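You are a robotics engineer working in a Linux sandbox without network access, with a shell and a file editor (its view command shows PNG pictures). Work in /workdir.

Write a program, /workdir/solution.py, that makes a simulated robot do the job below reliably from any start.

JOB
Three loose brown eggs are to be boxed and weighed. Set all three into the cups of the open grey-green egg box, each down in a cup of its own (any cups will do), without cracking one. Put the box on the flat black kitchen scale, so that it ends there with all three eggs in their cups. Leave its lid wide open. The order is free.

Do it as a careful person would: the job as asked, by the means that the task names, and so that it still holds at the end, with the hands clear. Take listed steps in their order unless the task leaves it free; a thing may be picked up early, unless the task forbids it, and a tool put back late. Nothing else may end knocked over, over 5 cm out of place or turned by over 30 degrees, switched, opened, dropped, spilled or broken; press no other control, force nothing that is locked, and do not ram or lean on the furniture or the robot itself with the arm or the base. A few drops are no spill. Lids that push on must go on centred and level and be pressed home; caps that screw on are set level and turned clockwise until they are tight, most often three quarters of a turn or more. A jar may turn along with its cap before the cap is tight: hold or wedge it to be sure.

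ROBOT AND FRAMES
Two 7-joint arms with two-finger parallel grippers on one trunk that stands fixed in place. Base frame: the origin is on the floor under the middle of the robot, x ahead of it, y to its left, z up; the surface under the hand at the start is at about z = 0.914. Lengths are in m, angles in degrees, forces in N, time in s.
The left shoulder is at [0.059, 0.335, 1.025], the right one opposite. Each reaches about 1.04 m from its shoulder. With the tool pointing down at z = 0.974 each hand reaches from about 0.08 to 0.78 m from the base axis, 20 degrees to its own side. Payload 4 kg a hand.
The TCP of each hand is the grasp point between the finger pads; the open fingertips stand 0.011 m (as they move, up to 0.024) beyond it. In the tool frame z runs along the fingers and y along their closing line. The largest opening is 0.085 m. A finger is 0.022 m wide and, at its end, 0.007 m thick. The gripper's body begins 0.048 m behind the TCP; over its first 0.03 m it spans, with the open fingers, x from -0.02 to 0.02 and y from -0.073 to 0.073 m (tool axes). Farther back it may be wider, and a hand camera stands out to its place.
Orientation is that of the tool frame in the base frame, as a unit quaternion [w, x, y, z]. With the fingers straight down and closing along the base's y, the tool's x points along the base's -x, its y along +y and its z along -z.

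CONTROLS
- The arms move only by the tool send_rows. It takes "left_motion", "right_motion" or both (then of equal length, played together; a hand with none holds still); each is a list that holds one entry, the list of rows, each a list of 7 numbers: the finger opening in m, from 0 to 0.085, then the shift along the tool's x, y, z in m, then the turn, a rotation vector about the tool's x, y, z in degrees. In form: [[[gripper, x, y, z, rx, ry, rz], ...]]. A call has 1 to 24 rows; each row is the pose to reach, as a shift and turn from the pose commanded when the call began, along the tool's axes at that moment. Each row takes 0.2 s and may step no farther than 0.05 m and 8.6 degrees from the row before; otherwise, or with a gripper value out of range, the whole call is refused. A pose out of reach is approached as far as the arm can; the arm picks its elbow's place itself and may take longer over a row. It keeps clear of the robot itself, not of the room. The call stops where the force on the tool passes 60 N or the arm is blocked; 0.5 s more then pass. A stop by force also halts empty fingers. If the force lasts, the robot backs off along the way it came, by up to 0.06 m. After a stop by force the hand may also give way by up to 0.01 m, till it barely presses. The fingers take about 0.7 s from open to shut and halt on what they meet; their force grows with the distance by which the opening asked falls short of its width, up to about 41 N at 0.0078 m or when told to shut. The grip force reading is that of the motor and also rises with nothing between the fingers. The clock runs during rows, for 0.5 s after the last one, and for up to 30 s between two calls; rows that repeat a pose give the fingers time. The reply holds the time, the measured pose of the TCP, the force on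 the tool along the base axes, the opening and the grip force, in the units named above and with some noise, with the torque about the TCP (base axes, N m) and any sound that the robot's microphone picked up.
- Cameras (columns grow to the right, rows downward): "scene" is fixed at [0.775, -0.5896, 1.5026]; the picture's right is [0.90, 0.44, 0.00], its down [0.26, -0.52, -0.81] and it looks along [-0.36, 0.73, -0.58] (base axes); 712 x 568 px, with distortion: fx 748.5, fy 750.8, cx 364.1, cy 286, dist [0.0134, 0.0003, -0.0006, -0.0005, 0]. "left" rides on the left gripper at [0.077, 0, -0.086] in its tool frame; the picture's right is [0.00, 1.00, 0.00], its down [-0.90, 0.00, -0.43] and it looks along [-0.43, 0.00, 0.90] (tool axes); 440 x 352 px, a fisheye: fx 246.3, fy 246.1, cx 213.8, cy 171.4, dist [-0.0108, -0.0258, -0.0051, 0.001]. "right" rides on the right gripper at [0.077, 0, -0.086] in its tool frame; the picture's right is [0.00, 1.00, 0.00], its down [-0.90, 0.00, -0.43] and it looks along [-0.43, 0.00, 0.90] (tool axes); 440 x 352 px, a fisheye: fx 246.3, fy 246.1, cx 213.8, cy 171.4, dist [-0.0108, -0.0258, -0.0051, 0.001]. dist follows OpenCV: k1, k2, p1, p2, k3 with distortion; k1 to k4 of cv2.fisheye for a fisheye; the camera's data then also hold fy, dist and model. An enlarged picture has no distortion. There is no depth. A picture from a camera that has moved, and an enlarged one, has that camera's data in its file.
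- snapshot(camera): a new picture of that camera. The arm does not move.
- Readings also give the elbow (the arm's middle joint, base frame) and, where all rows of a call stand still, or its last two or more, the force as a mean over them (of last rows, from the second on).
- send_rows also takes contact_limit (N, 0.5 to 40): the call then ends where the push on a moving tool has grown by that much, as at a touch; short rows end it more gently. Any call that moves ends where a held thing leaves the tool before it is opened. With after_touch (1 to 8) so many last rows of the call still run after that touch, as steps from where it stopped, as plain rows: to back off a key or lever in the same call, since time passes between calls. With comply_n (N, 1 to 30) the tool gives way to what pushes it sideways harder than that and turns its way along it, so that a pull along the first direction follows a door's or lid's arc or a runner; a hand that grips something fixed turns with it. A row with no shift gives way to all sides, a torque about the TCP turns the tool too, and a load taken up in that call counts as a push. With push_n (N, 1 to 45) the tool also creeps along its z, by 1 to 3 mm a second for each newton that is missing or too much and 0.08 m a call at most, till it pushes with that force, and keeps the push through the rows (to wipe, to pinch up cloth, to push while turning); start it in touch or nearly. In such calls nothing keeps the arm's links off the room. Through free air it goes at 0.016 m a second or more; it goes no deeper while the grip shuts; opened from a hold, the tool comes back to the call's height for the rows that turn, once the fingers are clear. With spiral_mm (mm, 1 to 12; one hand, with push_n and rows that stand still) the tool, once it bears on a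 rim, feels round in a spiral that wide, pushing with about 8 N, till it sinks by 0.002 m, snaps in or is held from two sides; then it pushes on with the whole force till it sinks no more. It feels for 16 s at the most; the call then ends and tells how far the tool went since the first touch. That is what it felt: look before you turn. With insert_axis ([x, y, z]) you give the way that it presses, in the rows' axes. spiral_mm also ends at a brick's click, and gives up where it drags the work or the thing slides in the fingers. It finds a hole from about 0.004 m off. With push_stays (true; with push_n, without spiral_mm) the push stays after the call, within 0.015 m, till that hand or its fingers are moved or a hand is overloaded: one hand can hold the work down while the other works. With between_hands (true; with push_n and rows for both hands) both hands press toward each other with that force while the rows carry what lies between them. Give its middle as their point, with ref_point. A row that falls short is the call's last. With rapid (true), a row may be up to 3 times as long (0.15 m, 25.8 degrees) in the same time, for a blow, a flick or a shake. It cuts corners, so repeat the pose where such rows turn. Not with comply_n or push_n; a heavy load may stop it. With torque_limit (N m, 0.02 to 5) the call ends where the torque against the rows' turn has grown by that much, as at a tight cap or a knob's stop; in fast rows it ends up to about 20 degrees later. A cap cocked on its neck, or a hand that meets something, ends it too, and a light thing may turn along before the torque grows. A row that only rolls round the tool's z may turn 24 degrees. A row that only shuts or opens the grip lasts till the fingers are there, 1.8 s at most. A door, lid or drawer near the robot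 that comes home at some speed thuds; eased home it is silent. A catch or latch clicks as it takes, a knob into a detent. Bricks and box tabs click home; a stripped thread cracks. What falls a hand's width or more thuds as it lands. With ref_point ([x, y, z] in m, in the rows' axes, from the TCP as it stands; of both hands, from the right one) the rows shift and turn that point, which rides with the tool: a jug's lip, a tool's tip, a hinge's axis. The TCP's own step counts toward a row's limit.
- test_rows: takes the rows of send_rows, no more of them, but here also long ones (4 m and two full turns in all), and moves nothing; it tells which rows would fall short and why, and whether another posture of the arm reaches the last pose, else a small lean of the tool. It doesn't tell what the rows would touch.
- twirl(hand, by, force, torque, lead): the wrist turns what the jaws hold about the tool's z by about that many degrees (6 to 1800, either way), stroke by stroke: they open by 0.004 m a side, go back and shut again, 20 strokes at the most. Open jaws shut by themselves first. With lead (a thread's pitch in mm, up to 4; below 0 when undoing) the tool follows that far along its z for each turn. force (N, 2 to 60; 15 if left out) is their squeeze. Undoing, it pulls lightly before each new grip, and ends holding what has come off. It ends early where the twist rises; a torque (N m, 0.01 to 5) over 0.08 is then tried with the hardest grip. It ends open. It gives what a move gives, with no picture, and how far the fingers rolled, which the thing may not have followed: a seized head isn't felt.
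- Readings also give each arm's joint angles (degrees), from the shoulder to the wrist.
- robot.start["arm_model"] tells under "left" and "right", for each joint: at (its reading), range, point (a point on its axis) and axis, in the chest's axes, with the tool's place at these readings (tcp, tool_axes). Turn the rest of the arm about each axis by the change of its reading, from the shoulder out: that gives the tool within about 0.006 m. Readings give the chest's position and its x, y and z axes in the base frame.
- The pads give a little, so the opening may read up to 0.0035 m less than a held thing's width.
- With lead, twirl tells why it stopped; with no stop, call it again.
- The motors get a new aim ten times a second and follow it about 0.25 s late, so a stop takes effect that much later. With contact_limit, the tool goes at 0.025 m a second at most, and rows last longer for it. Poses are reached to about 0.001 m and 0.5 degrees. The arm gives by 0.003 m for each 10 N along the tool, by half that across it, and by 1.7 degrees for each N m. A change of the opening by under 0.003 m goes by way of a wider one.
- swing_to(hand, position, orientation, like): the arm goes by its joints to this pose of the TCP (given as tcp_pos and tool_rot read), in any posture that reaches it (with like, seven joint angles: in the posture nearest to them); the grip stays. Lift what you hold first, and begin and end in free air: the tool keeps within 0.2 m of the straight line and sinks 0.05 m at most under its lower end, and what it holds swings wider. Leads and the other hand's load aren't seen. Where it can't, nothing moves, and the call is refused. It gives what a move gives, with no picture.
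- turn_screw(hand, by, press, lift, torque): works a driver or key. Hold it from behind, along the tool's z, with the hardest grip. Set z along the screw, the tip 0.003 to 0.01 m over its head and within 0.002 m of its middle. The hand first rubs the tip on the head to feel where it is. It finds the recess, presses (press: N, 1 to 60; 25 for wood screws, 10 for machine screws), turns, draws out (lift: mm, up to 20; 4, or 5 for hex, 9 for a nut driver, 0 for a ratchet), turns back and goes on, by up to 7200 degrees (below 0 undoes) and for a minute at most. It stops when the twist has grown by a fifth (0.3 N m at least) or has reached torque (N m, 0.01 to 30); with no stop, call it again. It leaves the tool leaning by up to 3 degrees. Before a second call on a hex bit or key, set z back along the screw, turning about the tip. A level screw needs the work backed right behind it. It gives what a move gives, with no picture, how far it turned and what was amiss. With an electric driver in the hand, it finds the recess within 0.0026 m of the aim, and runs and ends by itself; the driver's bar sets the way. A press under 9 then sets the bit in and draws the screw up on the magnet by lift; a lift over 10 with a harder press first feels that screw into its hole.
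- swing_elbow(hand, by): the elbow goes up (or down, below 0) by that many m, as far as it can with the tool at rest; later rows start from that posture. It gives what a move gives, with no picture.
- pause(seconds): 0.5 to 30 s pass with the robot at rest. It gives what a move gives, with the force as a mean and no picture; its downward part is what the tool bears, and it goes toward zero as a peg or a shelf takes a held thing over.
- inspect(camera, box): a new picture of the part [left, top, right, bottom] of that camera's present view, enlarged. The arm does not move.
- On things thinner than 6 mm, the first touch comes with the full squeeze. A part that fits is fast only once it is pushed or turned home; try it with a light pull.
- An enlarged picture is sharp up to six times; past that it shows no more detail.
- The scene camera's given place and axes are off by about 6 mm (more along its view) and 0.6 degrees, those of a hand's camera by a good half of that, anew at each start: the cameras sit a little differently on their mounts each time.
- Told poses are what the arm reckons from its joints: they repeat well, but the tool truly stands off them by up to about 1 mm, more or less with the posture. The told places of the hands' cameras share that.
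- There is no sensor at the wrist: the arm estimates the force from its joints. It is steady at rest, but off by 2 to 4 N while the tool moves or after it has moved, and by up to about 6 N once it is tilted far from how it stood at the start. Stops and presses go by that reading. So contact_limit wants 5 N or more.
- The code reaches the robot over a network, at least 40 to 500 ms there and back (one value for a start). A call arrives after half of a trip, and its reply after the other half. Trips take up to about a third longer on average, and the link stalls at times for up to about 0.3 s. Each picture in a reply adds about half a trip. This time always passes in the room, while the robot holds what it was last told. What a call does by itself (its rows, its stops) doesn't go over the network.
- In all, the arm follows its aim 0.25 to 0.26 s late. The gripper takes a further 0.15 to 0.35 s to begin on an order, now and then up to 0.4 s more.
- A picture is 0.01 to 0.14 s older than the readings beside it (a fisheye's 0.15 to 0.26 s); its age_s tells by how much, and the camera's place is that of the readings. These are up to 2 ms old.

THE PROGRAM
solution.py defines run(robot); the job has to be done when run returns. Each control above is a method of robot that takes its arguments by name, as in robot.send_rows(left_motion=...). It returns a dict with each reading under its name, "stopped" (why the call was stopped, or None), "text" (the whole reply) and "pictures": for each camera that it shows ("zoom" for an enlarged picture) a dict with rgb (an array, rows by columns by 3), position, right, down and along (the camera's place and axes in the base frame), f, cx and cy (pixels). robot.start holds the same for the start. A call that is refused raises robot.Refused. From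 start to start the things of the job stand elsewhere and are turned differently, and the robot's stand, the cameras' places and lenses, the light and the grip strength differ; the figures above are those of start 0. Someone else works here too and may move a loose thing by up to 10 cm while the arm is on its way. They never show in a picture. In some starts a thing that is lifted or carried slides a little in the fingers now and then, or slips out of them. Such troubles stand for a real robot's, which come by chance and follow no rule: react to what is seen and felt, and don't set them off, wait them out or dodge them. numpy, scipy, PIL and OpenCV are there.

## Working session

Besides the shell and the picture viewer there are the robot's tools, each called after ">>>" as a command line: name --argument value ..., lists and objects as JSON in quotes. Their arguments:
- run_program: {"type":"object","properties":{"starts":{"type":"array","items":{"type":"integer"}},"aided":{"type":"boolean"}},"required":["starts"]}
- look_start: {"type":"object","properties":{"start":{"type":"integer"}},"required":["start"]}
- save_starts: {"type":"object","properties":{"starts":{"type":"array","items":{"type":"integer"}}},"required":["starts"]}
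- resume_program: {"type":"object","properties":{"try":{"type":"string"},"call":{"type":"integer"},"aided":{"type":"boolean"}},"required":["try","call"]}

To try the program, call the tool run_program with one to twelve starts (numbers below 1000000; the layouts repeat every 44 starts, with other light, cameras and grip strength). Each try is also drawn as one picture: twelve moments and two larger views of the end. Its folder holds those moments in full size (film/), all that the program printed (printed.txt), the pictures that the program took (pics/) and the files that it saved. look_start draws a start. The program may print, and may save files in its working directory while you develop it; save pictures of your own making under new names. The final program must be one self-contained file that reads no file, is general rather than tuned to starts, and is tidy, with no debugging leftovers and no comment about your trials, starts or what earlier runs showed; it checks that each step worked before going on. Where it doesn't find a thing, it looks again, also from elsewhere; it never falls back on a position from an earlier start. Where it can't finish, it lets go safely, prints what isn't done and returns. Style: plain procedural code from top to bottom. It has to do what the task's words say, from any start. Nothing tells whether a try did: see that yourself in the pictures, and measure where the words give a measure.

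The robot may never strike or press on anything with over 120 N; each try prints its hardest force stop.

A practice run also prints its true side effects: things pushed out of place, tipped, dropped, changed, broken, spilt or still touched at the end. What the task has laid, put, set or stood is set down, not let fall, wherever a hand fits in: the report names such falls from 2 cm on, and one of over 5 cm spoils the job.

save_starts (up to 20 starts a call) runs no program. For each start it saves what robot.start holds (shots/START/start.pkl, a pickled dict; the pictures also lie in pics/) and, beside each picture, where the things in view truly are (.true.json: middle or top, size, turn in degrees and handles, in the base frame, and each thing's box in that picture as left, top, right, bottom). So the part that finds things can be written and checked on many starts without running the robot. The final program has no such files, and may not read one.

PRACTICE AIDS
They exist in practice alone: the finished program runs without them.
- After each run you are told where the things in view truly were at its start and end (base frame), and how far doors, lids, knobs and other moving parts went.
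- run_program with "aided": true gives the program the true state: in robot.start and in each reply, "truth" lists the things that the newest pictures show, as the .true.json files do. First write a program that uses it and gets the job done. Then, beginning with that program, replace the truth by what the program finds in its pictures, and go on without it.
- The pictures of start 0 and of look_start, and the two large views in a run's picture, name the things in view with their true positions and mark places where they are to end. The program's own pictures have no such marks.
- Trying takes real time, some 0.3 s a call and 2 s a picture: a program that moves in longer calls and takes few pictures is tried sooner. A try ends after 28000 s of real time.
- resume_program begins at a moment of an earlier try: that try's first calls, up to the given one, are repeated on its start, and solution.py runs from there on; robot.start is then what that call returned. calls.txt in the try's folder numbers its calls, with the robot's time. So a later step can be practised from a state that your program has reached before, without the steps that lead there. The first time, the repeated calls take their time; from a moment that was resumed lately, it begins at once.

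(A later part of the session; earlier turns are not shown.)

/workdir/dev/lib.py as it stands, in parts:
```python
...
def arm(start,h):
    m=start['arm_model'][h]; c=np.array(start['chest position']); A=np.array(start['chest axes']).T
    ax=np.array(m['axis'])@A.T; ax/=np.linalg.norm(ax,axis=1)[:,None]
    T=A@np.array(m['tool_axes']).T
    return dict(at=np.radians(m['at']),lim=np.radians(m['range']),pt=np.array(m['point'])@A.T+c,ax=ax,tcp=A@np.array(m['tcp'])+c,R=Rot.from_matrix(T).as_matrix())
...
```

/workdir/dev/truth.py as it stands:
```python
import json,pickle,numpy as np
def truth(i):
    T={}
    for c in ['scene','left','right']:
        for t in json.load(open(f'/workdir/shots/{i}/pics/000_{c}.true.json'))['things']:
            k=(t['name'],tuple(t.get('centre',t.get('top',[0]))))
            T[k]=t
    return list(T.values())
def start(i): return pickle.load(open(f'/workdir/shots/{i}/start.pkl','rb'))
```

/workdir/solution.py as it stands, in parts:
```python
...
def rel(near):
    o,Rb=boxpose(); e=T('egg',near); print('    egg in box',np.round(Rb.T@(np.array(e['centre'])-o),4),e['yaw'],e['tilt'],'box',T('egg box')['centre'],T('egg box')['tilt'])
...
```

View /workdir/dev/a.png

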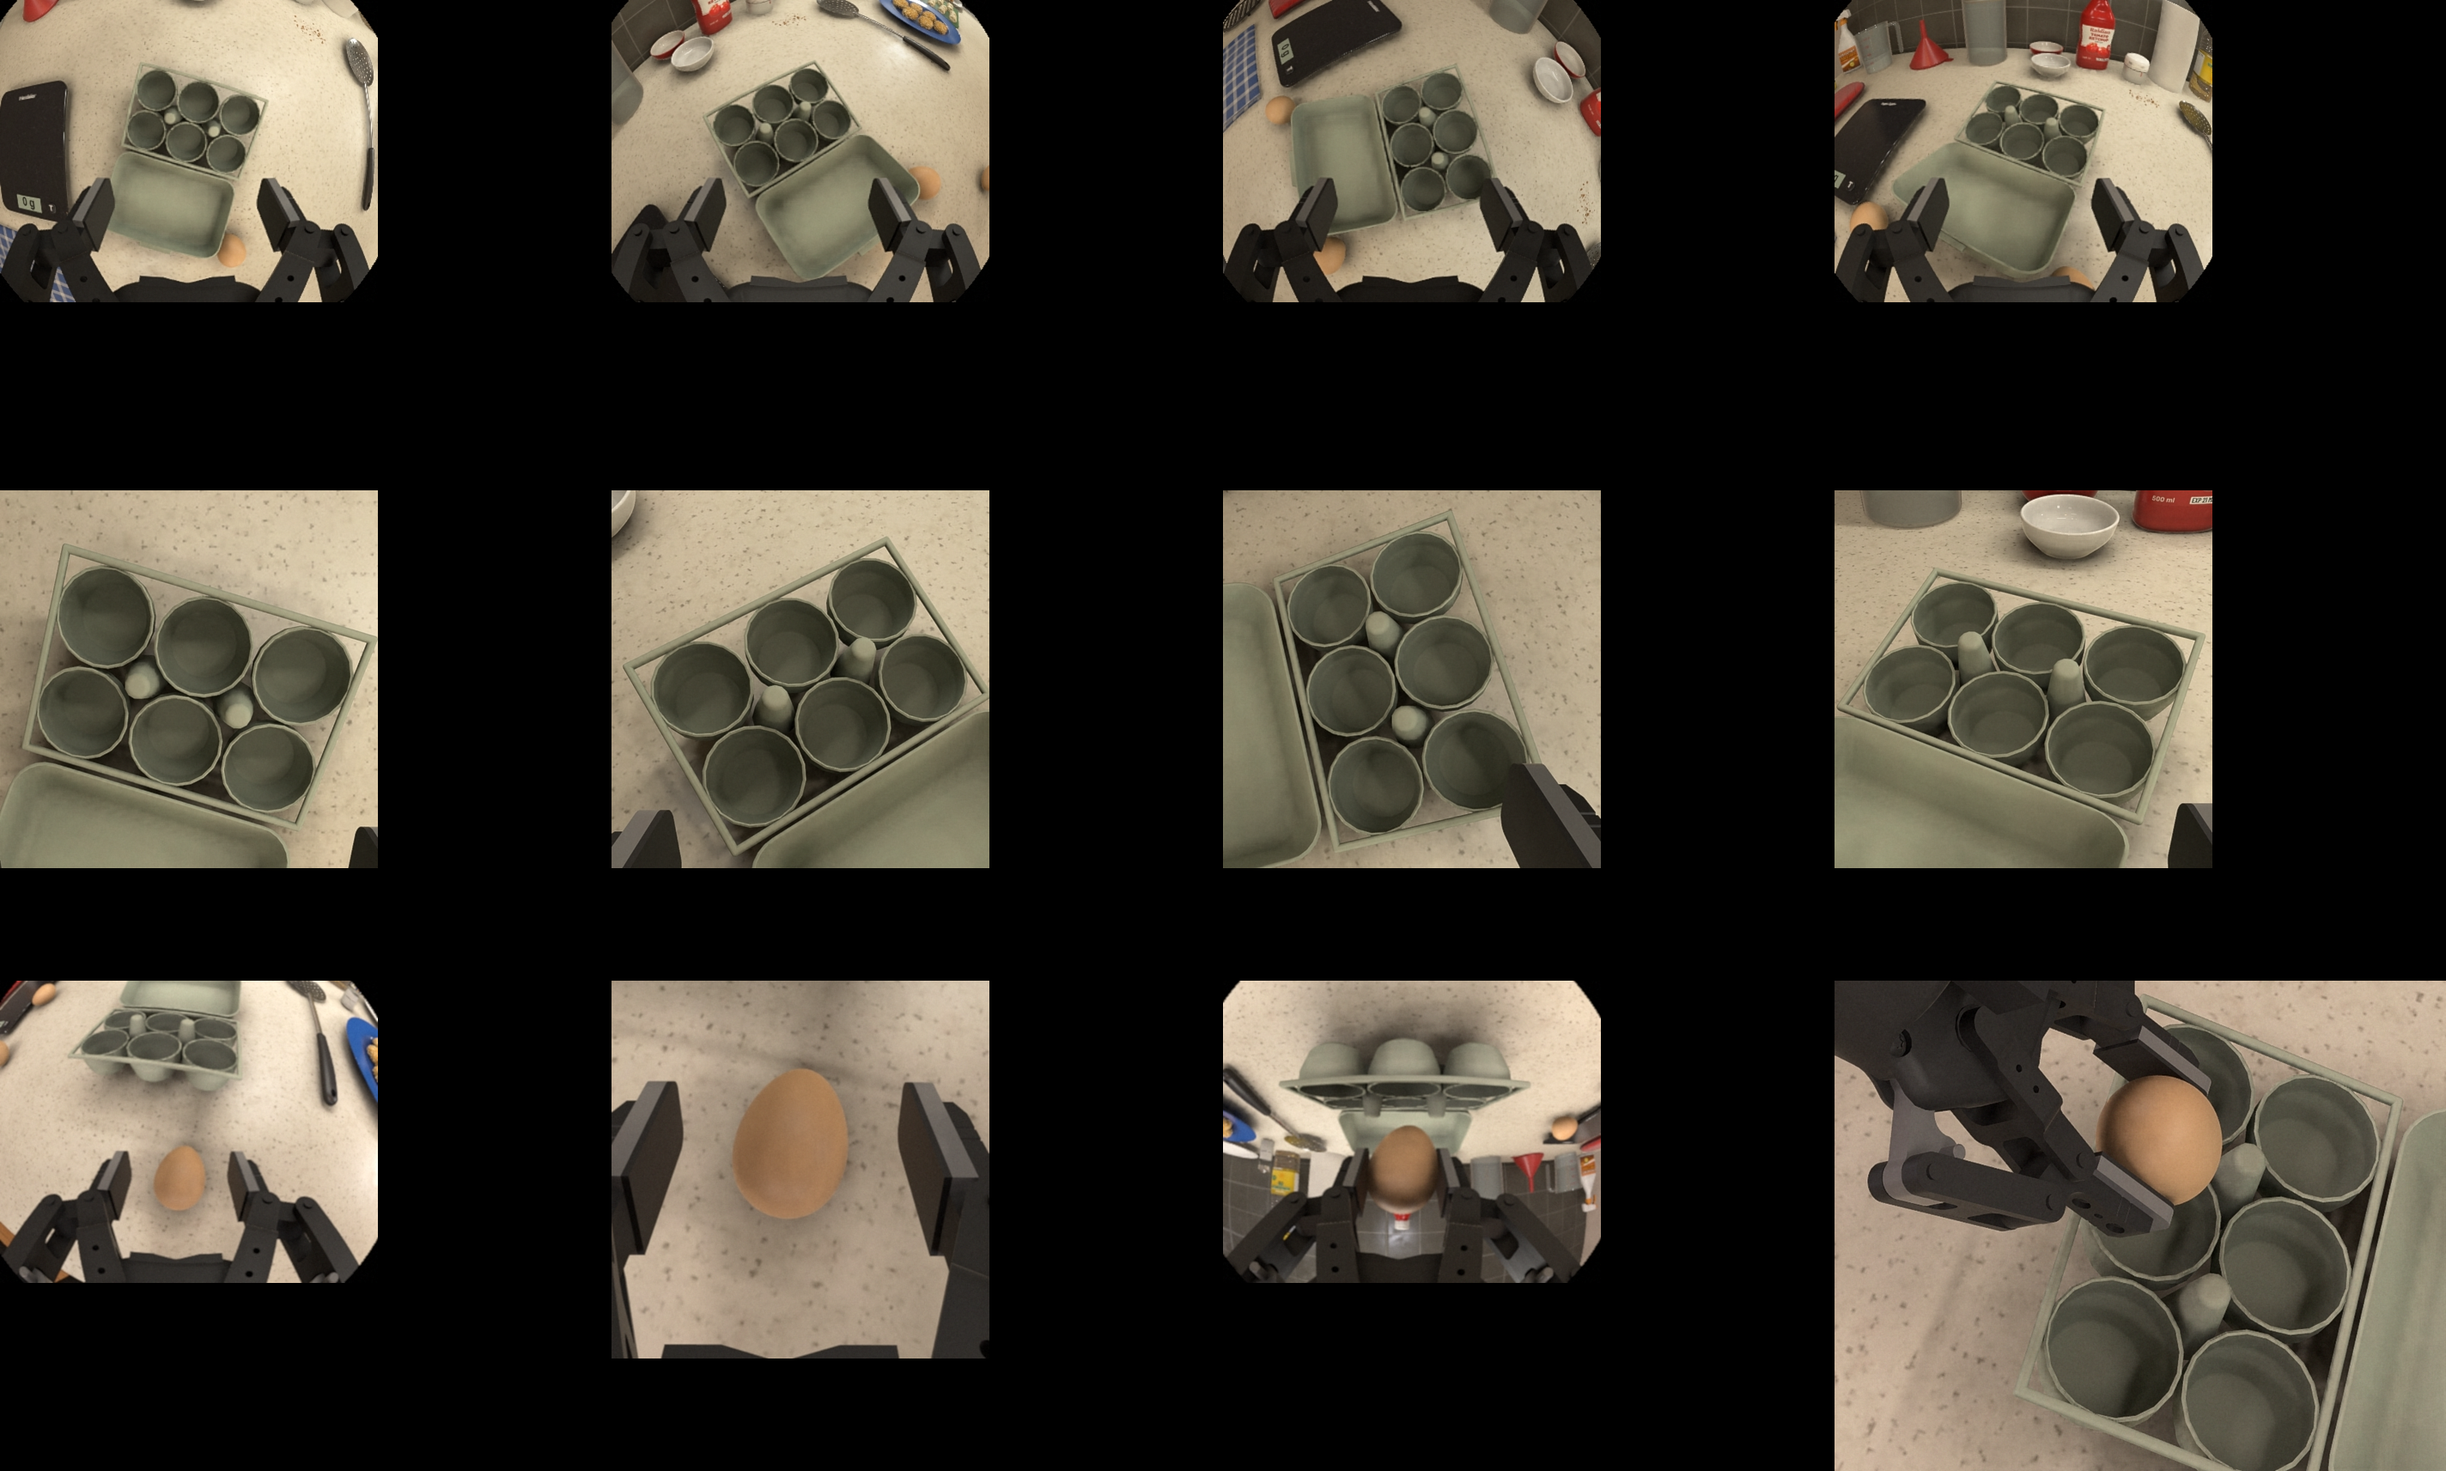

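```bash
mkdir -p /workdir/dev/src && cd /workdir/dev/src && cat > a_head.py <<'EOF'
"""Put the open egg box on the kitchen scale and set three eggs into its cups.

The program goes round one loop: look at the counter from both hands, choose the
next thing to move, move it, and look again. The empty box goes first, so that no
egg rides in it. What the arm beside the scale cannot reach is first set down nearer.

A pose of a tool is six numbers: the TCP, the way the fingers lean along the base's
x and y (degrees from straight down) and the spin about their own axis.
"""
import cv2
import numpy as np
from scipy.ndimage import distance_transform_edt, map_coordinates, maximum_filter
from scipy.optimize import least_squares
from scipy.spatial.transform import Rotation

HANDS = ('left', 'right')
X, Y, Z = np.eye(3)
DOWN = np.diag([-1.0, 1.0, -1.0])
COUNTER = 0.914
WIDE = 0.085
LOOKOUTS = {'left': (0.36, 0.13, 1.25, 32, -15, 155), 'right': (0.36, -0.35, 1.25, 35, 0, 180)}
MAP_CORNER, MAP_CELL, MAP_SHAPE = np.array([0.2, -0.75]), 0.005, (170, 280)

# An egg is measured from the middle of its widest ring; its axis runs to the pointed end.
EGG_COUNT = 3
EGG_RADIUS, EGG_BLUNT, EGG_POINTED = 0.0207, 0.0245, 0.0305

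# The box's frame: origin under the middle of the tray, x along the rows, y toward the lid.
RIM, CUP_RADIUS, CUP_FLOOR = 0.0335, 0.023, 0.0025
CUPS = np.array([(x, y, RIM) for y in (-0.025, 0.025) for x in (-0.05, 0.0, 0.05)])
TRAY = np.array([0.078, 0.053, 0.017])
HINGE = np.array([0.0, 0.054, 0.035])
HEEL = np.array([0.0, 0.04, 0.0])  # the empty box tips back over this edge, onto its lid
LID_RISE, BOX_TIP = 30, 16

# The scale's frame: origin under its middle, x away from the display.
SCALE = np.array([0.11, 0.085, 0.009])
PAN = np.array([0.018, 0.0, 0.018])
EOF
cat > b_geometry.py <<'EOF'


# ---------------------------------------------------------------- geometry

def norm(v):
    return np.linalg.norm(v, axis=-1)


def unit(v):
    return v / (norm(v)[..., None] + 1e-12)


def grid(*values):
    """Every combination of the values, one to a row."""
    return np.stack(np.meshgrid(*values, indexing='ij'), -1).reshape(-1, len(values)).astype(float)


def turn(vector):
    """Rotation matrices from rotation vectors in degrees."""
    vector = np.array(vector, float)
    return Rotation.from_rotvec(vector.reshape(-1, 3), degrees=True).as_matrix().reshape(vector.shape + (3,))


def about(axis, angle):
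    return turn(np.multiply.outer(angle, axis))


def apply(axes, vector):
    return np.einsum('...ij,...j->...i', axes, vector)


def wrapped(angle):
    return (angle + 180) % 360 - 180


def heading(v):
    return np.degrees(np.arctan2(v[..., 1], v[..., 0]))


def angle_between(a, b):
    return np.degrees(np.arccos(np.clip((a * b).sum(-1), -1, 1)))


def turn_between(a, b):
    """The angle from one set of axes to another."""
    return np.degrees(np.arccos(np.clip(((a * b).sum((-1, -2)) - 1) / 2, -1, 1)))


def tool_axes(pose):
    return turn(pose[..., 4:5] * X - pose[..., 3:4] * Y) @ about(Z, pose[..., 5]) @ DOWN


def pose_of(position, axes, spin_near=0.0):
    lean = angle_between(axes[..., 2], -Z)[..., None] * unit(axes[..., :2, 2])
    upright = turn(lean[..., :1] * Y - lean[..., 1:] * X) @ axes @ DOWN
    spin = spin_near + wrapped(heading(upright[..., 0]) - spin_near)
    return np.concatenate([position, lean, spin[..., None]], -1)


def shifted(pose, shift):
    shift = np.asarray(shift, float)
    return pose + np.concatenate([shift, 0 * shift], -1)


def placed(thing, points):
    """Points of a thing's own frame, in the base frame."""
    return thing['at'] + points @ thing['axes'].T


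def egg_skin(axis, normal):
    """The point of an egg's shell, from its middle, that faces each given way."""
    along = (normal * axis).sum(-1, keepdims=True)
    length = np.where(along > 0, EGG_POINTED, EGG_BLUNT)
    point = length ** 2 * along * axis + EGG_RADIUS ** 2 * (normal - along * axis)
    return point / np.sqrt((point * normal).sum(-1, keepdims=True))


def egg_extent(axis, normal):
    return (egg_skin(axis, normal) * normal).sum(-1)


def standing_box(foot, yaw, tip):
    """The box that would have its origin at foot if it were not tipped back."""
    level = about(Z, yaw)
    axes = level @ about(X, -np.asarray(tip))
    return dict(at=foot + level @ HEEL - axes @ HEEL, axes=axes)


def box_stance(box):
    """The foot, yaw and tip of a box, as standing_box takes them."""
    yaw = heading(box['axes'][:, 0])
    return placed(box, HEEL) - about(Z, yaw) @ HEEL, yaw, -np.degrees(np.arcsin(box['axes'][2, 1]))


def lid_points(points):
    """Points of the lid's frame (origin in the hinge), in the box's frame."""
    return HINGE + points @ about(X, LID_RISE).T
EOF
cat > e_arm.py <<'EOF'


# ---------------------------------------------------------------- the arms

def arm_model(start, hand):
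    model = start['arm_model'][hand]
    chest, axes = np.array(start['chest position']), np.array(start['chest axes'])
    return dict(at=np.array(model['at']), range=np.array(model['range']),
                point=np.array(model['point']) @ axes + chest, axis=unit(np.array(model['axis']) @ axes),
                tcp=np.array(model['tcp']) @ axes + chest, axes=(np.array(model['tool_axes']) @ axes).T)


def forward(arm, joints):
    """The TCP, the tool's axes and the Jacobian for each row of joint angles."""
    turns = turn((joints - arm['at'])[..., None] * arm['axis'])
    axes, shift = np.broadcast_to(np.eye(3), (len(joints), 3, 3)), 0
    points, shafts = [], []
    for j in range(7):
        points.append(axes @ arm['point'][j] + shift)
        shafts.append(axes @ arm['axis'][j])
        axes = axes @ turns[:, j]
        shift = points[-1] - axes @ arm['point'][j]
    tcp, shafts = axes @ arm['tcp'] + shift, np.stack(shafts, 1)
    jacobian = np.concatenate([np.cross(shafts, tcp[:, None] - np.stack(points, 1)), 0.3 * shafts], -1)
    return tcp, axes @ arm['axes'], jacobian.swapaxes(1, 2)


def follow(arm, joints, start, goal):
    """Foresee moves from start to goal: the joints at the end, and how near any came to its stop."""
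    steps = 1 + int(max(norm((goal - start)[:, :3]).max() / 0.06, norm((goal - start)[:, 3:]).max() / 14))
    slack = np.full(len(joints), 90.0)
    for pose in np.linspace(start, goal, steps + 1)[1:]:
        wanted = tool_axes(pose)
        for _ in range(2):
            tcp, axes, jacobian = forward(arm, joints)
            error = np.hstack([pose[:, :3] - tcp, 0.15 * np.cross(axes, wanted, axis=1).sum(2)])
            pull = np.linalg.solve(jacobian @ jacobian.swapaxes(1, 2) + 1e-4 * np.eye(6), error[..., None])
            joints = joints + np.degrees((jacobian * pull).sum(1))
        room = np.minimum(joints - arm['range'][:, 0], arm['range'][:, 1] - joints).min(1)
        slack = np.minimum(slack, np.where(norm(error) < 0.03, room, -1))
    tcp = forward(arm, joints)[0]
    return joints, np.where(norm(goal[:, :3] - tcp) < 0.002, slack, -1)


def stretch_cost(arm, pose):
    """Grows as the wrist nears the end of the arm's reach."""
    wrist = pose[..., :3] - norm(arm['tcp'] - arm['point'][5]) * tool_axes(pose)[..., 2]
    shoulder, elbow = arm['point'][1], arm['point'][3]
    spare = norm(elbow - shoulder) + norm(arm['point'][5] - elbow) - norm(wrist - shoulder)
    return np.where(spare > 0.008, (np.maximum(0.045 - spare, 0) / 0.03) ** 2, np.inf)


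# ---------------------------------------------------------------- room to move

def finger_tip(gap):
    return np.interp(gap, (0, 0.042, 0.06, WIDE), (0.024, 0.0225, 0.019, 0.011))


def finger_points(gap):
    """Points on both fingers in the tool's frame, for each opening."""
    finger = np.vstack([grid(np.linspace(-0.011, 0.011, 4), (0, 0.007), (0, -0.007, -0.016, -0.026, -0.037)),
                        grid((-0.007, 0.007), (0.013,), (-0.006, -0.015, -0.025, -0.035)),
                        grid((-0.014, 0, 0.014), (0.004, 0.018, 0.031), (-0.048,))])
    gap = np.asarray(gap, float)[..., None, None]
    finger = finger + gap / 2 * Y + finger_tip(gap) * Z
    return np.concatenate([finger, finger * (1, -1, 1)], -2)


def hand_balls(gap):
    """The hand as balls (x, y, z, radius) in the tool's frame, for each opening."""
    body = np.vstack([grid((0,), (-0.053, -0.025, 0, 0.025, 0.053), (-0.066,), (0.026,)),
                      grid((0,), (0,), (-0.1, -0.14, -0.18, -0.23, -0.29), (0.05,)),
                      grid((-0.038,), (0,), (-0.094, -0.11), (0.025,)),
                      grid((0.06, 0.083), (0,), (-0.098,), (0.026,)),
                      grid((0.06,), (-0.033, 0, 0.033), (-0.152,), (0.026,))])
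    fingers = finger_points(gap)
    fingers = np.concatenate([fingers, 0 * fingers[..., :1]], -1)
    return np.concatenate([fingers, np.broadcast_to(body, fingers.shape[:-2] + body.shape)], -2)


def egg_balls(egg):
    return np.array([(*(egg['at'] + along * egg['axis']), EGG_RADIUS) for along in (-0.004, 0.01)])


def box_balls(box):
    row = np.linspace(-0.061, 0.061, 5)
    points = np.vstack([grid(row, (-0.036, 0, 0.036), (0.017,)),
                        lid_points(grid(row, (0.02, 0.055, 0.09), (-0.017,)))])
    return np.column_stack([placed(box, points), np.full(len(points), 0.019)])


def from_block(points, centre, half):
    excess = np.abs(points - centre) - half
    return norm(np.maximum(excess, 0)) + np.minimum(excess.max(-1), 0)


def from_rod(points, a, b, radius):
    part = np.clip((points - a) @ (b - a) / ((b - a) @ (b - a)), 0, 1)
    return norm(points - a - part[..., None] * (b - a)) - radius


def from_box(points, box):
    local = (points - box['at']) @ box['axes']
    local[..., 0] = np.abs(local[..., 0])
    posts = from_rod(local, np.array([0.025, 0, 0.02]), np.array([0.025, 0, 0.0445]), 0.0065)
    lid = from_block((local - HINGE) @ about(X, LID_RISE), (0, 0.053, -0.017), TRAY)
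    # Fingers work in and just over the tray; there it counts as that much lower.
    sunk = box.get('sunk', 0.0)
    return np.minimum(np.minimum(posts, lid), from_block(local, (TRAY[2] - sunk) * Z, TRAY))


def map_value(chart, points):
    cells = np.clip(np.rint((points[..., :2] - MAP_CORNER) / MAP_CELL).astype(int), 0, np.array(MAP_SHAPE) - 1)
    return chart[cells[..., 0], cells[..., 1]]


def from_things(points, world):
    """The distance of each point from the scale, the box, the eggs and the idle hand."""
    distances = [from_rod(points, *egg_balls(egg)[:, :3], EGG_RADIUS) for egg in world['eggs']]
    distances += [from_rod(points, *rod) for rod in world['rods']]
    if world['scale']:
        distances.append(from_block((points - world['scale']['at']) @ world['scale']['axes'], SCALE[2] * Z, SCALE))
    if world['box']:
        distances.append(from_box(points, world['box']))
    return np.min(distances, axis=0)


def clearances(pose, balls, world):
    """How far the balls stay from the counter, from known things and from whatever else lies about."""
    points = pose[..., None, :3] + balls[..., :3] @ tool_axes(pose).swapaxes(-1, -2)
    height = points[..., 2] - COUNTER
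    clutter = np.hypot(map_value(world['free'], points), np.maximum(height - 0.03, 0))
    return [(distance - balls[..., 3]).min(-1) for distance in (height, from_things(points, world), clutter)]


def crowding_cost(pose, above, gap, world):
    """Grows as the hand passes nearer to things on its way down from above to pose."""
    balls = hand_balls(gap)
    counter, things, clutter = np.min([clearances(pose + part * (above - pose), balls, world)
                                       for part in (0, 0.25, 0.6)], axis=0)
    cost = sum(weight * np.maximum(1 - room / wanted, 0) ** 2
               for room, wanted, weight in ((counter, 0.005, 3), (things, 0.009, 4), (clutter, 0.008, 1)))
    return np.where((counter > 0.0015) & (things > 0.001), cost, np.inf)
EOF
cat > f_plan.py <<'EOF'


# ---------------------------------------------------------------- planning
# A set of options is a dict of arrays with one row to an option. Each has a pose, the pose
# above it from which it is approached, the opening of the fingers and a cost.

def subset(options, index):
    return {key: value[index] for key, value in options.items()}


def joined(sets):
    return {key: np.concatenate([options[key] for options in sets]) for key in sets[0]}


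def sorted_by_cost(options):
    order = np.argsort(options['cost'], kind='stable')
    return subset(options, order[np.isfinite(options['cost'][order])])


def within_reach(arm, options):
    stretch = np.maximum(stretch_cost(arm, options['pose']), stretch_cost(arm, options['above']))
    return sorted_by_cost(dict(options, cost=options['cost'] + stretch))


def unhindered(options, world):
    crowding = crowding_cost(options['pose'], options['above'], options['gap'], world)
    return sorted_by_cost(dict(options, cost=options['cost'] + crowding))


def routed(arm, options):
    """The options that the arm can get to from their start and joints, spinning either way round."""
    count = len(options['cost'])
    spin = (options['pose'][:, 5] - options['start'][:, 5]) % 360
    options = dict(joined([options, options]), spin=np.concatenate([spin, spin - 360]))
    options = subset(options, np.abs(options['spin']) < 300)
    if not count:
        return options
    for key in ('pose', 'above'):
        options[key][:, 5] = options['start'][:, 5] + options['spin']
    joints, slack = follow(arm, options['joints'], options['start'], options['above'])
    slack = np.minimum(slack, follow(arm, joints, options['above'], options['pose'])[1])
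    effort = np.abs(joints - options['joints']).sum(1) / 500 + (np.maximum(25 - slack, 0) / 15) ** 2
    return sorted_by_cost(dict(options, joints=joints, cost=np.where(slack > 7, options['cost'] + effort, np.inf)))


def best_options(arm, options, world, wanted):
    """The cheapest options that the arm can carry out; the dear checks are made batch by batch."""
    options = within_reach(arm, options)
    found = routed(arm, subset(options, slice(0)))
    for first in range(0, min(len(options['cost']), 3000), 300):
        if len(found['cost']) >= wanted and found['cost'][wanted - 1] < options['cost'][first] + 0.5:
            break
        batch = routed(arm, unhindered(subset(options, slice(first, first + 300)), world))
        found = sorted_by_cost(joined([found, batch]))
    return subset(found, slice(wanted))


def setting_out(options, start, joints, cost=0.0):
    count = len(options['cost'])
    return dict(options, start=np.tile(start, (count, 1)), joints=np.tile(joints, (count, 1)),
                cost=options['cost'] + cost)


def egg_grips(egg):
    """Ways to take an egg, best across its widest ring and with level fingers."""
    ways = np.vstack([(0, 0), grid((10, 20, 28, 36, 44), np.arange(0, 360, 15))])
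    pointing = about(Z, heading(egg['axis']) + ways[:, 1]) @ about(Y, -ways[:, 0]) @ -Z
    closing = unit(np.cross(pointing, egg['axis']) + 1e-6 * np.cross(pointing, X))
    axes = np.stack([np.cross(closing, pointing), closing, pointing], -1)
    axes = (axes[:, None] @ about(Z, np.arange(0, 360, 15))).reshape(-1, 3, 3)
    axes = axes[np.abs(axes[:, 2, 1]) < 0.4]
    skew = 90 - angle_between(np.abs(axes[..., 1] @ egg['axis'])[:, None], 1.0)
    width = egg_extent(egg['axis'], axes[..., 1]) + egg_extent(egg['axis'], -axes[..., 1])
    middle = egg['at'] + (egg_skin(egg['axis'], axes[..., 1]) + egg_skin(egg['axis'], -axes[..., 1])) / 2
    cost = (np.minimum((skew / 12) ** 2, 4 + np.abs(skew - 90) / 20) + (axes[:, 2, 1] / 0.25) ** 2
            + (angle_between(axes[..., 2], -Z) / 55) ** 2)
    sets = []
    for depth, play, extra in ((0.0095, 0.018, 0), (0.0095, 0.009, 1), (0.006, 0.014, 2)):
        pose = pose_of(middle - (finger_tip(width) - depth)[:, None] * axes[..., 2], axes)
        sets.append(dict(pose=pose, above=shifted(pose, 0.06 * Z), gap=width + play, width=width, cost=cost + extra))
    return joined(sets)


def box_grips(box, taken):
    """Ways to take the box by the wall between two empty cups, near its centre of weight."""
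    sets = []
    for a, b, extra in ((1, 4, 0.0), (3, 4, 0.4), (4, 5, 0.4)):
        if a in taken or b in taken:
            continue
        wall, closing = (CUPS[a] + CUPS[b]) / 2, unit(CUPS[b] - CUPS[a])
        lean, spin = grid(np.arange(-32, 33, 8), (0, 180)).T
        axes = box['axes'] @ about(closing, lean) @ np.column_stack([np.cross(Z, closing), closing, -Z]) @ about(Z, spin)
        middle = placed(box, wall - 0.006 * Z)
        pose = pose_of(middle - (finger_tip(0.028) - 0.010) * axes[..., 2], axes)
        sets.append(dict(pose=pose, above=shifted(pose, -0.07 * axes[..., 2]), gap=np.full(len(pose), 0.028),
                         cost=extra + (lean / 18) ** 2))
    return joined(sets) if sets else None


def in_hand(thing, pose):
    """A thing's place in the tool's frame."""
    axes = tool_axes(pose)
    return {key: axes.T @ (thing[key] - pose[:3] if key == 'at' else thing[key])
            for key in ('at', 'axis', 'axes') if key in thing}


def out_of_hand(held, pose):
    axes = tool_axes(pose)
    return {key: axes @ value + (pose[:3] if key == 'at' else 0) for key, value in held.items()}


def cup_places(held, box, cups):
    """Ways to lower a held egg into one of the cups of a level box until the fingers reach the rim."""
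    sets = []
    for end, steepest in ((1, 36), (-1, 24)):
        low = end * held['axis']
        if low[2] < -0.1:
            continue
        tilt = np.degrees(np.arctan2(low[0], low[2]))
        askew, spin = grid(np.arange(-steepest, steepest + 1, 12), np.arange(0, 360, 15)).T
        usable = np.abs(tilt + askew) < 48
        axes = (about(Z, heading(box['axes'][:, 0]) + spin) @ DOWN @ about(Y, -tilt - askew))[usable]
        askew = angle_between(axes @ low, -Z)
        drop = -(finger_points(2 * EGG_RADIUS) @ axes[:, 2].T).min(0)
        aim = axes @ (held['at'] + 0.008 * low)
        shift = np.column_stack([-aim[:, :2], drop + 0.0015])
        fall = RIM + shift[:, 2] + axes[:, 2] @ held['at'] - CUP_FLOOR - (EGG_POINTED if end > 0 else EGG_BLUNT)
        cost = (askew / steepest * 1.5) ** 2 + (np.maximum(fall - 0.012, 0) / 0.009) ** 2 - 0.4 * axes[:, 2, 0]
        for cup, extra in cups.items():
            pose = pose_of(placed(box, CUPS[cup]) + shift, axes)
            sets.append(dict(pose=pose, above=shifted(pose, 0.06 * Z), gap=np.full(len(pose), 2 * EGG_RADIUS + 0.008),
                             cup=np.full(len(pose), cup), cost=cost + extra))
    return joined(sets)


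def cup_costs(taken):
    """The free cups: a front one first, which levels the box, and then none beside an egg."""
    return {cup: sum(1.5 for other in taken if norm(CUPS[cup] - CUPS[other]) < 0.06)
            for cup in range(len(CUPS)) if cup not in taken and (CUPS[cup, 1] < 0 or min(taken, default=3) < 3)}


def box_places(held, stances):
    """Ways to set a held box down in one of the stances (foot, yaw, cost), level or a little tipped."""
    sets = []
    for tip in (0, 10):
        boxes = standing_box(stances[:, :3], stances[:, 3], tip)
        axes = boxes['axes'] @ held['axes'].T
        pose = pose_of(boxes['at'] - axes @ held['at'], axes)
        sets.append(dict(pose=pose, above=shifted(pose, 0.04 * Z), gap=np.full(len(pose), 0.028),
                         cost=stances[:, 4] + (10 - tip) / 50))
    return joined(sets)


def box_stances(feet, costs, shoulder, world):
    """Where there is room for the box and its lid; best with the lid turned away from the arm."""
    index, yaw = grid(np.arange(len(feet)), np.arange(0, 360, 15)).T
    feet, costs = feet[index.astype(int)], costs[index.astype(int)]
    boxes = standing_box(feet, yaw, BOX_TIP)
    balls = box_balls(dict(at=0, axes=np.eye(3)))
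    points = boxes['at'][:, None] + balls[:, :3] @ boxes['axes'].swapaxes(1, 2)
    on_scale = feet[:, 2] > COUNTER + SCALE[2]
    room = (from_things(points, dict(world, scale=None) if on_scale.all() else world) - balls[:, 3]).min(1)
    clutter = (map_value(world['free'], points) - balls[:, 3]).min(1)
    away = wrapped(yaw + 90 - heading(feet - shoulder))
    costs = costs + (away / 80) ** 2 + 3 * np.maximum(1 - room / 0.04, 0) ** 2 + 0.7 * (clutter < 0.01)
    return np.column_stack([feet, yaw, costs])[(room > 0.008) & (on_scale | (clutter > 0.005))]


def spare_spots(shoulder, step):
    """Spots on the counter that both arms reach, with a cost that favours the arm at this shoulder."""
    spots = grid(np.arange(0.42, 0.67, step), np.arange(-0.2, 0.21, step) + shoulder[1] / 10, (COUNTER,))
    return spots, (np.maximum(norm((spots - shoulder)[:, :2]) - 0.55, 0) / 0.07) ** 2


def counter_places(egg, pose, gap, shoulder, world):
    """Ways to set a held egg down in the open, best with its point away from the given shoulder."""
    spots, costs = spare_spots(shoulder, 0.03)
    spots[:, 2] += egg_extent(egg['axis'], -Z)
    room = np.minimum(from_things(spots, world), map_value(world['free'], spots) + 0.01)
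    costs = np.where(room > 0.045, costs + (np.maximum(0.11 - room, 0) / 0.035) ** 2, np.inf)
    index, spin = grid(np.argsort(costs)[:8], np.arange(0, 360, 20)).T
    spots, costs = spots[index.astype(int)], costs[index.astype(int)]
    away = wrapped(heading(egg['axis']) + spin - heading(spots - shoulder)) * norm(egg['axis'][:2])
    places = pose_of(spots + about(Z, spin) @ (pose[:3] - egg['at']), about(Z, spin) @ tool_axes(pose))
    return dict(pose=places, above=shifted(places, 0.03 * Z), gap=np.full(len(places), gap),
                cost=costs + (away / 50) ** 2)
EOF
cd /workdir/dev; python - <<'EOF'
from truth import *
import numpy as np
s=start(6); print(s['arm_model']['left']); print([k for k in s])
for i in range(0,44,6):
    print(i,[(t['name'],t.get('centre'),t.get('size'),t.get('yaw')) for t in truth(i) if t['name'] not in('egg','egg box','egg box lid','kitchen scale','kitchen scale pan','kitchen scale tare button')])
EOF
```

```text
{'at': [-3.77, 5.58, 39.3, 75.58, -3.58, 100.09, -137.7], 'range': [[-175.0, 175.0], [-126.0, 126.0], [-175.0, 175.0], [2.0, 145.0], [-175.0, 175.0], [-117.0, 117.0], [-175.0, 175.0]], 'point': [[0.06, 0.33, -0.1284], [0.0596, 0.3354, 0.0], [0.0796, 0.3431, 0.2094], [0.1044, 0.3398, 0.4184], [0.2605, 0.4732, 0.4544], [0.3377, 0.5433, 0.473], [0.3378, 0.5432, 0.3055]], 'axis': [[0.0, 0.0, -1.0], [-0.0657, 0.9978, 0.0], [0.097, 0.0064, 0.9953], [-0.6799, 0.7307, 0.0616], [0.7281, 0.6627, 0.175], [-0.6731, 0.7395, 0.0001], [-0.0002, 0.0, -1.0]], 'slides': [False, False, False, False, False, False, False], 'tcp': [0.3378, 0.5432, 0.1635], 'tool_axes': [[-1.0, -0.0002, 0.0002], [-0.0002, 1.0, 0.0], [-0.0002, 0.0, -1.0]]}
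['stopped', 'text', 'clock', 'left_tcp_pos', 'left_tool_rot', 'left_wrist_force', 'left_ft_torque', 'left_finger_gap', 'left_grasp_force', 'left_joint angles', 'left_elbow', 'right_tcp_pos', 'right_tool_rot', 'right_wrist_force', 'right_ft_torque', 'right_finger_gap', 'right_grasp_force', 'right_joint angles', 'right_elbow', 'chest position', 'chest axes', 'pictures', 'arm_model']
0 [('tea towel', [0.399, 0.31, 0.917], None, None), ('skimmer', [0.715, -0.385, 0.923], [0.344, 0.105, 0.019], 1.0), ('oven glove', [0.699, 0.471, 0.928], [0.292, 0.18, 0.028], 5.0)]
6 [('trivet', [0.54, 0.62, 0.923], [0.18, 0.18, 0.018], -90.0), ('tea towel', [0.499, 0.31, 0.917], None, None)]
12 [('tea towel', [0.499, 0.26, 0.917], None, None)]
18 [('tea towel', [0.449, 0.31, 0.917], None, None)]
24 [('tea towel', [0.449, 0.26, 0.917], None, None)]
30 [('tea towel', [0.449, 0.36, 0.917], None, None), ('skimmer', [0.765, -0.335, 0.923], [0.344, 0.105, 0.019], 1.0), ('raw chicken nugget', [0.65, -0.52, 0.933], [0.065, 0.044, 0.024], -89.0), ('raw chicken nugget', [0.692, -0.486, 0.933], [0.066, 0.044, 0.025], 94.0)]
36 [('tea towel', [0.499, 0.26, 0.917], None, None)]
42 [('tea towel', [0.399, 0.31, 0.917], None, None), ('oven glove', [0.699, 0.471, 0.928], [0.292, 0.18, 0.028], 5.0)]
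```

```bash
cd /workdir/dev/src && python - <<'EOF'
import re
s=open('f_plan.py').read()
s=s.replace('''def egg_grips(egg):
    """Ways to take an egg, best across its widest ring and with level fingers."""''','''def egg_grips(egg, to_cup):
    """Ways to take an egg: best across its widest ring and, for a cup, leaning toward its point."""''')
s=s.replace('''            + (angle_between(axes[..., 2], -Z) / 55) ** 2)
''','''            + (angle_between(axes[..., 2], -Z) / 55) ** 2)
    if to_cup:
        off_point = angle_between(axes[..., 2], egg['axis'])
        off_end = np.minimum(off_point, 192 - off_point)
        cost += (np.maximum(off_end - 40, 0) / 25) ** 2
''')
s+='''

def surroundings(job, hand, **changes):
    """The world that one hand has to keep clear of; the other hand is part of it."""
    other = hand_pose(job, HANDS[hand == 'left'])
    back = -tool_axes(other)[:, 2]
    return dict(job['world'], rods=[(other[:3] + 0.06 * back, other[:3] + 0.3 * back, 0.1)], **changes)


def level_box(box):
    foot, yaw, _ = box_stance(box)
    return dict(standing_box(foot, yaw, 0), sunk=0.004)


def egg_places(job, hand, egg, grip, to_cup, world):
    if to_cup:
        return cup_places(in_hand(egg, grip['pose']), world['box'], cup_costs(taken_cups(world)))
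    return counter_places(egg, grip['pose'], grip['width'] + 0.014, job['shoulder'], world)


def stances_for(job, to_scale, world):
    if to_scale:
        return box_stances(placed(world['scale'], PAN)[None], np.zeros(1), job['shoulder'], world)
    stances = box_stances(*spare_spots(job['shoulder'], 0.04), job['shoulder'], world)
    return stances[np.argsort(stances[:, 4])[:60]]


def best_move(job, hand, grips, grip_world, places_for, place_world):
    """The cheapest grip that leads on to a place, with that place and the cost of both; or None."""
    arm = job['arms'][hand]
    grips = best_options(arm, setting_out(grips, hand_pose(job, hand), hand_joints(job, hand)), grip_world, 24)
    places = []
    for index in range(len(grips['cost'])):
        grip = subset(grips, index)
        options = setting_out(places_for(grip), grip['above'], grip['joints'], grip['cost'])
        places.append(dict(options, grip=np.full(len(options['cost']), index)))
    best = best_options(arm, joined(places), place_world, 1) if places else None
    if not places or not len(best['cost']):
        return None
    return dict(hand=hand, grip=subset(grips, best['grip'][0]), place=subset(best, 0), cost=best['cost'][0])


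def plan_egg(job, hand, egg, to_cup, **changes):
    world = surroundings(job, hand, eggs=[other for other in job['world']['eggs'] if other is not egg], **changes)
    there = dict(world, box=level_box(world['box'])) if to_cup else world
    plan = best_move(job, hand, egg_grips(egg, to_cup), world,
                     lambda grip: egg_places(job, hand, egg, grip, to_cup, there), there)
    return plan and dict(plan, egg=egg, final=to_cup)


def plan_box(job, hand, to_scale):
    box, taken = job['world']['box'], taken_cups(job['world'])
    there = surroundings(job, hand, box=None, eggs=loose_eggs(job['world']))
    grips, stances = box_grips(box, taken), stances_for(job, to_scale, there)
    plan = grips and best_move(job, hand, grips, surroundings(job, hand, box=dict(box, sunk=0.034)),
                               lambda grip: box_places(in_hand(box, grip['pose']), stances), there)
    return plan and dict(plan, final=to_scale)


def cheapest(plans):
    """The cheapest of some plans; one that only brings its thing nearer counts as dearer."""
    return min(filter(None, plans), key=lambda plan: plan['cost'] + (0 if plan['final'] else 6), default=None)


def shut_in(job, egg, box):
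    """Whether the box, once it stands there, would leave no good grip on this egg."""
    world = surroundings(job, job['server'], eggs=[], box=box)
    grips = subset(within_reach(job['arms'][job['server']], egg_grips(egg, False)), slice(600))
    with_box, without = (unhindered(grips, dict(world, box=it))['cost'].min(initial=20) for it in (box, None))
    return with_box > without + 1.5


def next_plan(job):
    """The next move toward the goal, or None if there is no way."""
    world, server = job['world'], job['server']
    eggs = sorted(loose_eggs(world), key=lambda egg: norm(egg['at'] - job['shoulder']))
    if not on_pan(world):
        plan = plan_box(job, server, True)
        if not plan or plan['cost'] > 7:
            plan = cheapest([plan] + [plan_box(job, hand, False) for hand in HANDS])
        if not plan:
            return cheapest(plan_egg(job, hand, egg, False) for egg in eggs for hand in HANDS
                            if min(from_box(egg['at'], world['box']), norm(egg['at'] - world['scale']['at']) - 0.1) < 0.08)
        if plan['final']:
            box = out_of_hand(in_hand(world['box'], plan['grip']['pose']), plan['place']['pose'])
            for egg in eggs:
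                if from_box(egg['at'], box) < 0.09 and shut_in(job, egg, box):
                    return plan_egg(job, server, egg, False) or plan
        return plan
    plans = []
    for egg in eggs:
        plans.append(plan_egg(job, server, egg, True))
        if plans[-1] and plans[-1]['cost'] < 7.5:
            return plans[-1]
    return cheapest(plans + [plan_egg(job, hand, egg, False) for egg in eggs for hand in HANDS])
'''
open('f_plan.py','w').write(s)
EOF
cat > g_move.py <<'EOF'


# ---------------------------------------------------------------- moving

def hand_pose(job, hand):
    w, x, y, z = job['now'][hand + '_tool_rot']
    return pose_of(np.array(job['now'][hand + '_tcp_pos']), Rotation.from_quat([x, y, z, w]).as_matrix(),
                   job['spin'][hand])


def hand_joints(job, hand):
    return np.array(job['now'][hand + '_joint angles'])


def squeezing(job, hand):
    return job['now'][hand + '_grasp_force'] > 2.5 and job['now'][hand + '_finger_gap'] > 0.008


def spaced(start, goal, pace):
    """Poses from start to goal, a row apart."""
    axes = tool_axes(np.linspace(start, goal, 9))
    rows = max(norm((goal - start)[:3]) / pace, 8 * turn_between(axes[:-1], axes[1:]).max() / 7.5)
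    return list(np.linspace(start, goal, int(rows) + 2)[1:])


def drive(job, hand, poses, gap, **limits):
    """Send the tool through the poses; False if it was stopped or fell short."""
    for first in range(0, len(poses), 22):
        start, part = hand_pose(job, hand), np.array(poses[first:first + 22])
        axes = tool_axes(start)
        rows = np.column_stack([np.full(len(part), gap), (part[:, :3] - start[:3]) @ axes,
                                Rotation.from_matrix(axes.T @ tool_axes(part)).as_rotvec(degrees=True)])
        job['now'] = job['robot'].send_rows(**{hand + '_motion': [rows.tolist()]}, **limits)
        job['spin'][hand], job['gap'][hand] = (start[5] + part[-1, 5]) / 2, gap
        end = hand_pose(job, hand)
        job['spin'][hand] = end[5]
        if job['now']['stopped'] or norm((end - part[-1])[:3]) > 0.006 or norm((end - part[-1])[3:]) > 3:
            return False
    return True


def go(job, hand, goal, gap, pace=0.03, **limits):
    return drive(job, hand, spaced(hand_pose(job, hand), goal, pace), gap, **limits)


def set_fingers(job, hand, gap):
    return drive(job, hand, [hand_pose(job, hand)], gap)


def travel(job, hand, goal, gap, world, load=None):
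    """Go to a pose over whatever lies on the way, and come to rest there."""
    start = hand_pose(job, hand)
    pace, balls = (0.04, hand_balls(gap)) if load is None else (0.028, np.vstack([hand_balls(gap), load]))
    line = np.array([start] + spaced(start, goal, pace))
    lifts = np.arange(0, 0.2, 0.01)
    room = np.min(clearances(shifted(line[:, None], lifts[:, None] * Z), balls, world), axis=0)
    needed = lifts[np.minimum(room, 0.018).argmax(1)]
    rows_apart = np.abs(np.subtract.outer(np.arange(len(line)), np.arange(len(line))))
    line[:, 2] += (needed - 0.012 * np.maximum(rows_apart - 1, 0)).max(1)
    return drive(job, hand, spaced(start, line[0], pace) + list(line[1:]) + spaced(line[-1], goal, pace) + [goal], gap)


def go_to_lookout(job, hand, lookout):
    """Raise the open hand to a pose for looking, with its last joint unwound."""
    start, arm = hand_pose(job, hand), job['arms'][hand]
    goals = np.array([lookout, lookout], float)
    goals[:, 5] = start[5] + (lookout[5] - start[5]) % 360 - np.array([0, 360])
    joints, slack = follow(arm, np.tile(hand_joints(job, hand), (2, 1)), np.tile(start, (2, 1)), goals)
    best = np.argmin(np.abs(joints[:, 6]) + 400 * (slack < 3))
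    if slack[best] >= 3 and travel(job, hand, goals[best], WIDE, surroundings(job, hand)):
        return
    start = hand_pose(job, hand)
    go(job, hand, shifted(start, max(COUNTER + 0.25 - start[2], 0) * Z), job['gap'][hand])
    x, y, z, w = Rotation.from_matrix(tool_axes(goals[0])).as_quat().tolist()
    job['now'] = job['robot'].swing_to(hand=hand, position=list(lookout[:3]), orientation=[w, x, y, z])
    set_fingers(job, hand, WIDE)
EOF
cat > d_state.py <<'EOF'


def cup_of(egg, box):
    """The cup in which an egg is seated, or None."""
    local = (egg['at'] - box['at']) @ box['axes']
    cup = int(norm(CUPS - local).argmin())
    return cup if norm((CUPS[cup] - local)[:2]) < 0.01 and local[2] < 0.041 else None


def taken_cups(world):
    return {cup_of(egg, world['box']) for egg in world['eggs']} - {None}


def loose_eggs(world):
    return [egg for egg in world['eggs'] if cup_of(egg, world['box']) is None]


def on_pan(world):
    """Whether the box stands on the middle of the scale."""
    offset = box_stance(world['box'])[0] - placed(world['scale'], PAN)
    return norm(offset[:2]) < 0.022 and abs(offset[2]) < 0.012
EOF
cd .. && cat > build.py <<'EOF'
import glob,sys
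def source(extra=()):
    return ''.join(open(f).read() for f in sorted(glob.glob('/workdir/dev/src/?_*.py'))+list(extra))
if __name__=='__main__':
    open('/workdir/solution.py','w').write(source(['/workdir/dev/'+a for a in sys.argv[1:]]))
EOF
cat > plantest.py <<'EOF'
import sys,time,warnings
from build import source
exec(source())
from truth import truth,start
def true_world(T):
    w=dict(eggs=[],free=np.full(MAP_SHAPE,0.3))
    mask=np.zeros(MAP_SHAPE,bool); cells=MAP_CORNER+MAP_CELL*grid(np.arange(MAP_SHAPE[0]),np.arange(MAP_SHAPE[1])).reshape(*MAP_SHAPE,2)
    for t in T:
        if t['name']=='egg':
            a=about(Z,t['yaw'])@about(X,t['tilt'])@Z; w['eggs'].append(dict(at=np.array(t['centre'])-0.003*a,axis=a))
        elif t['name']=='egg box':
            R=about(Z,t['yaw'])@about(X,-t['tilt']); w['box']=dict(at=np.array(t['centre'])-0.017*R[:,2],axes=R)
        elif t['name']=='kitchen scale': w['scale']=dict(at=np.array([*t['centre'][:2],COUNTER]),axes=about(Z,t['yaw']+90))
    if 'scale' in w:
        sx,sy=w['scale']['at'][:2]
        mask|=(cells[...,0]<sx-0.365)|(cells[...,0]>sx+0.22)|((np.abs(cells[...,0]-sx+0.256)<0.097)&(cells[...,1]>sy-0.057))
        w['free']=distance_transform_edt(~mask)*MAP_CELL
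    return w
def set_hand(job,h,pose,q):
    x,y,z,w=Rotation.from_matrix(tool_axes(pose)).as_quat()
    job['now'].update({h+'_tcp_pos':pose[:3],h+'_tool_rot':[w,x,y,z],h+'_joint angles':q}); job['spin'][h]=pose[5]
def home(job,h,pose,q):
    goals=np.array([LOOKOUTS[h]]*2,float); goals[:,5]=pose[5]+(goals[0,5]-pose[5])%360-np.array([0,360])
    j,sl=follow(job['arms'][h],np.tile(q,(2,1)),np.tile(pose,(2,1)),goals); b=np.argmin(np.abs(j[:,6])+400*(sl<3))
    set_hand(job,h,goals[b],j[b]); return sl[b]
def one(i):
    s=start(i); w=true_world(truth(i))
    if 'box' not in w or 'scale' not in w: print(i,'incomplete'); return
    job=dict(now=dict(s),arms={h:arm_model(s,h) for h in HANDS},spin={h:0. for h in HANDS},world=w,server='left')
    job['shoulder']=job['arms']['left']['point'][1]
    out=[f'{i} n{len(w["eggs"])}']
    for h in HANDS:
        sl=home(job,h,hand_pose(job,h),hand_joints(job,h))
        if sl<10: out.append(f'HOME{h} {sl:.0f}')
    if V: print(hand_joints(job,'left').round(),hand_joints(job,'right').round())
    for k in range(9):
        if on_pan(w) and not loose_eggs(w): break
        t=time.time(); p=next_plan(job); t=time.time()-t
        if not p: out.append('STUCK'); break
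        g,pl=p['grip'],p['place']
        tag=('E' if 'egg' in p else 'B')+('' if p['final'] else 'r')+p['hand'][0]
        out.append(f"{tag}{p['cost']:.1f}({norm(g['pose'][3:5]):.0f}/{norm(pl['pose'][3:5]):.0f},{t:.0f}s)")
        if 'egg' in p:
            e=p['egg']; new=out_of_hand(in_hand(e,g['pose']),pl['pose'])
            if V: print(tag,e['at'].round(3),e['axis'].round(2),'grip',g['pose'].round(3),round(g['cost'],1),'gap',g['gap'].round(3),'place',pl['pose'].round(3),pl.get('cup'),new['axis'].round(2),round(p['cost'],1))
            if p['final']:
                w['box']=standing_box(*box_stance(w['box'])[:2],0); up=np.sign(new['axis'][2])
                new=dict(at=placed(w['box'],CUPS[pl['cup']]*[1,1,0]+Z*(CUP_FLOOR+(EGG_BLUNT if up>0 else EGG_POINTED))),axis=Z*up)
            e.update(new)
        else:
            b=out_of_hand(in_hand(w['box'],g['pose']),pl['pose']); rel=in_hand(w['box'],g['pose'])
            if V: print(tag,w['box']['at'].round(3),'grip',g['pose'].round(3),round(g['cost'],1),'place',pl['pose'].round(3),box_stance(b))
            out[-1]+=f"l{angle_between(rel['axes'][:,2],-Z):.0f}y{box_stance(b)[1]+90:.0f}"
            w['box']=standing_box(*box_stance(b)[:2],16)
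        sl=home(job,p['hand'],pl['above'],pl['joints'])
        if sl<3: out.append('HOME!')
    print(' '.join(out),flush=True)
if __name__=='__main__':
    V=len(sys.argv)<5
    np.set_printoptions(suppress=True,linewidth=200)
    for i in map(int,sys.argv[1:]): one(i)
EOF
export OMP_NUM_THREADS=1; time python plantest.py 0 6
```

```text
[-23. -23. -32.  92. -21.  73.  14.] [-32. -25.  -9.  97. -17.  76.  23.]
Bl [ 0.701 -0.04   0.927] grip [  0.69   -0.035   0.965  13.045 -12.172  72.874] 0.8 place [  0.673   0.228   0.972   2.071   7.727 255.   ] (array([0.673, 0.23 , 0.932]), np.float64(-104.99999999999999), np.float64(-2.5512413315085334e-15))
El [0.531 0.114 0.933] [ 0.9  -0.4  -0.14] grip [  0.524   0.117   0.944  32.888 -14.643 336.   ] 4.8 gap 0.05 place [  0.628   0.183   0.991  39.837  23.    210.   ] 2 [-0.  0. -1.] 5.6
El [ 0.386 -0.194  0.933] [-0.15 -0.98 -0.14] grip [  0.388  -0.187   0.944  -5.632 -35.557 261.   ] 1.2 gap 0.059 place [  0.702   0.267   0.991  39.837  23.    210.   ] 3 [-0.  0. -1.] 1.9
El [ 0.515 -0.095  0.934] [0.93 0.36 0.  ] grip [ 0.507 -0.098  0.943 41.078 15.768 21.   ] 1.4 gap 0.059 place [  0.657   0.293   0.991  23.    -39.837 120.   ] 0 [-0. -0. -1.] 3.8
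0 n3 Bl1.5(18/8,0s)l8y-15 El5.6(36/46,0s) El1.9(36/46,0s) El3.8(44/46,0s)
6 incomplete
real	0m1.568s
user	0m1.290s
sys	0m0.130s
```

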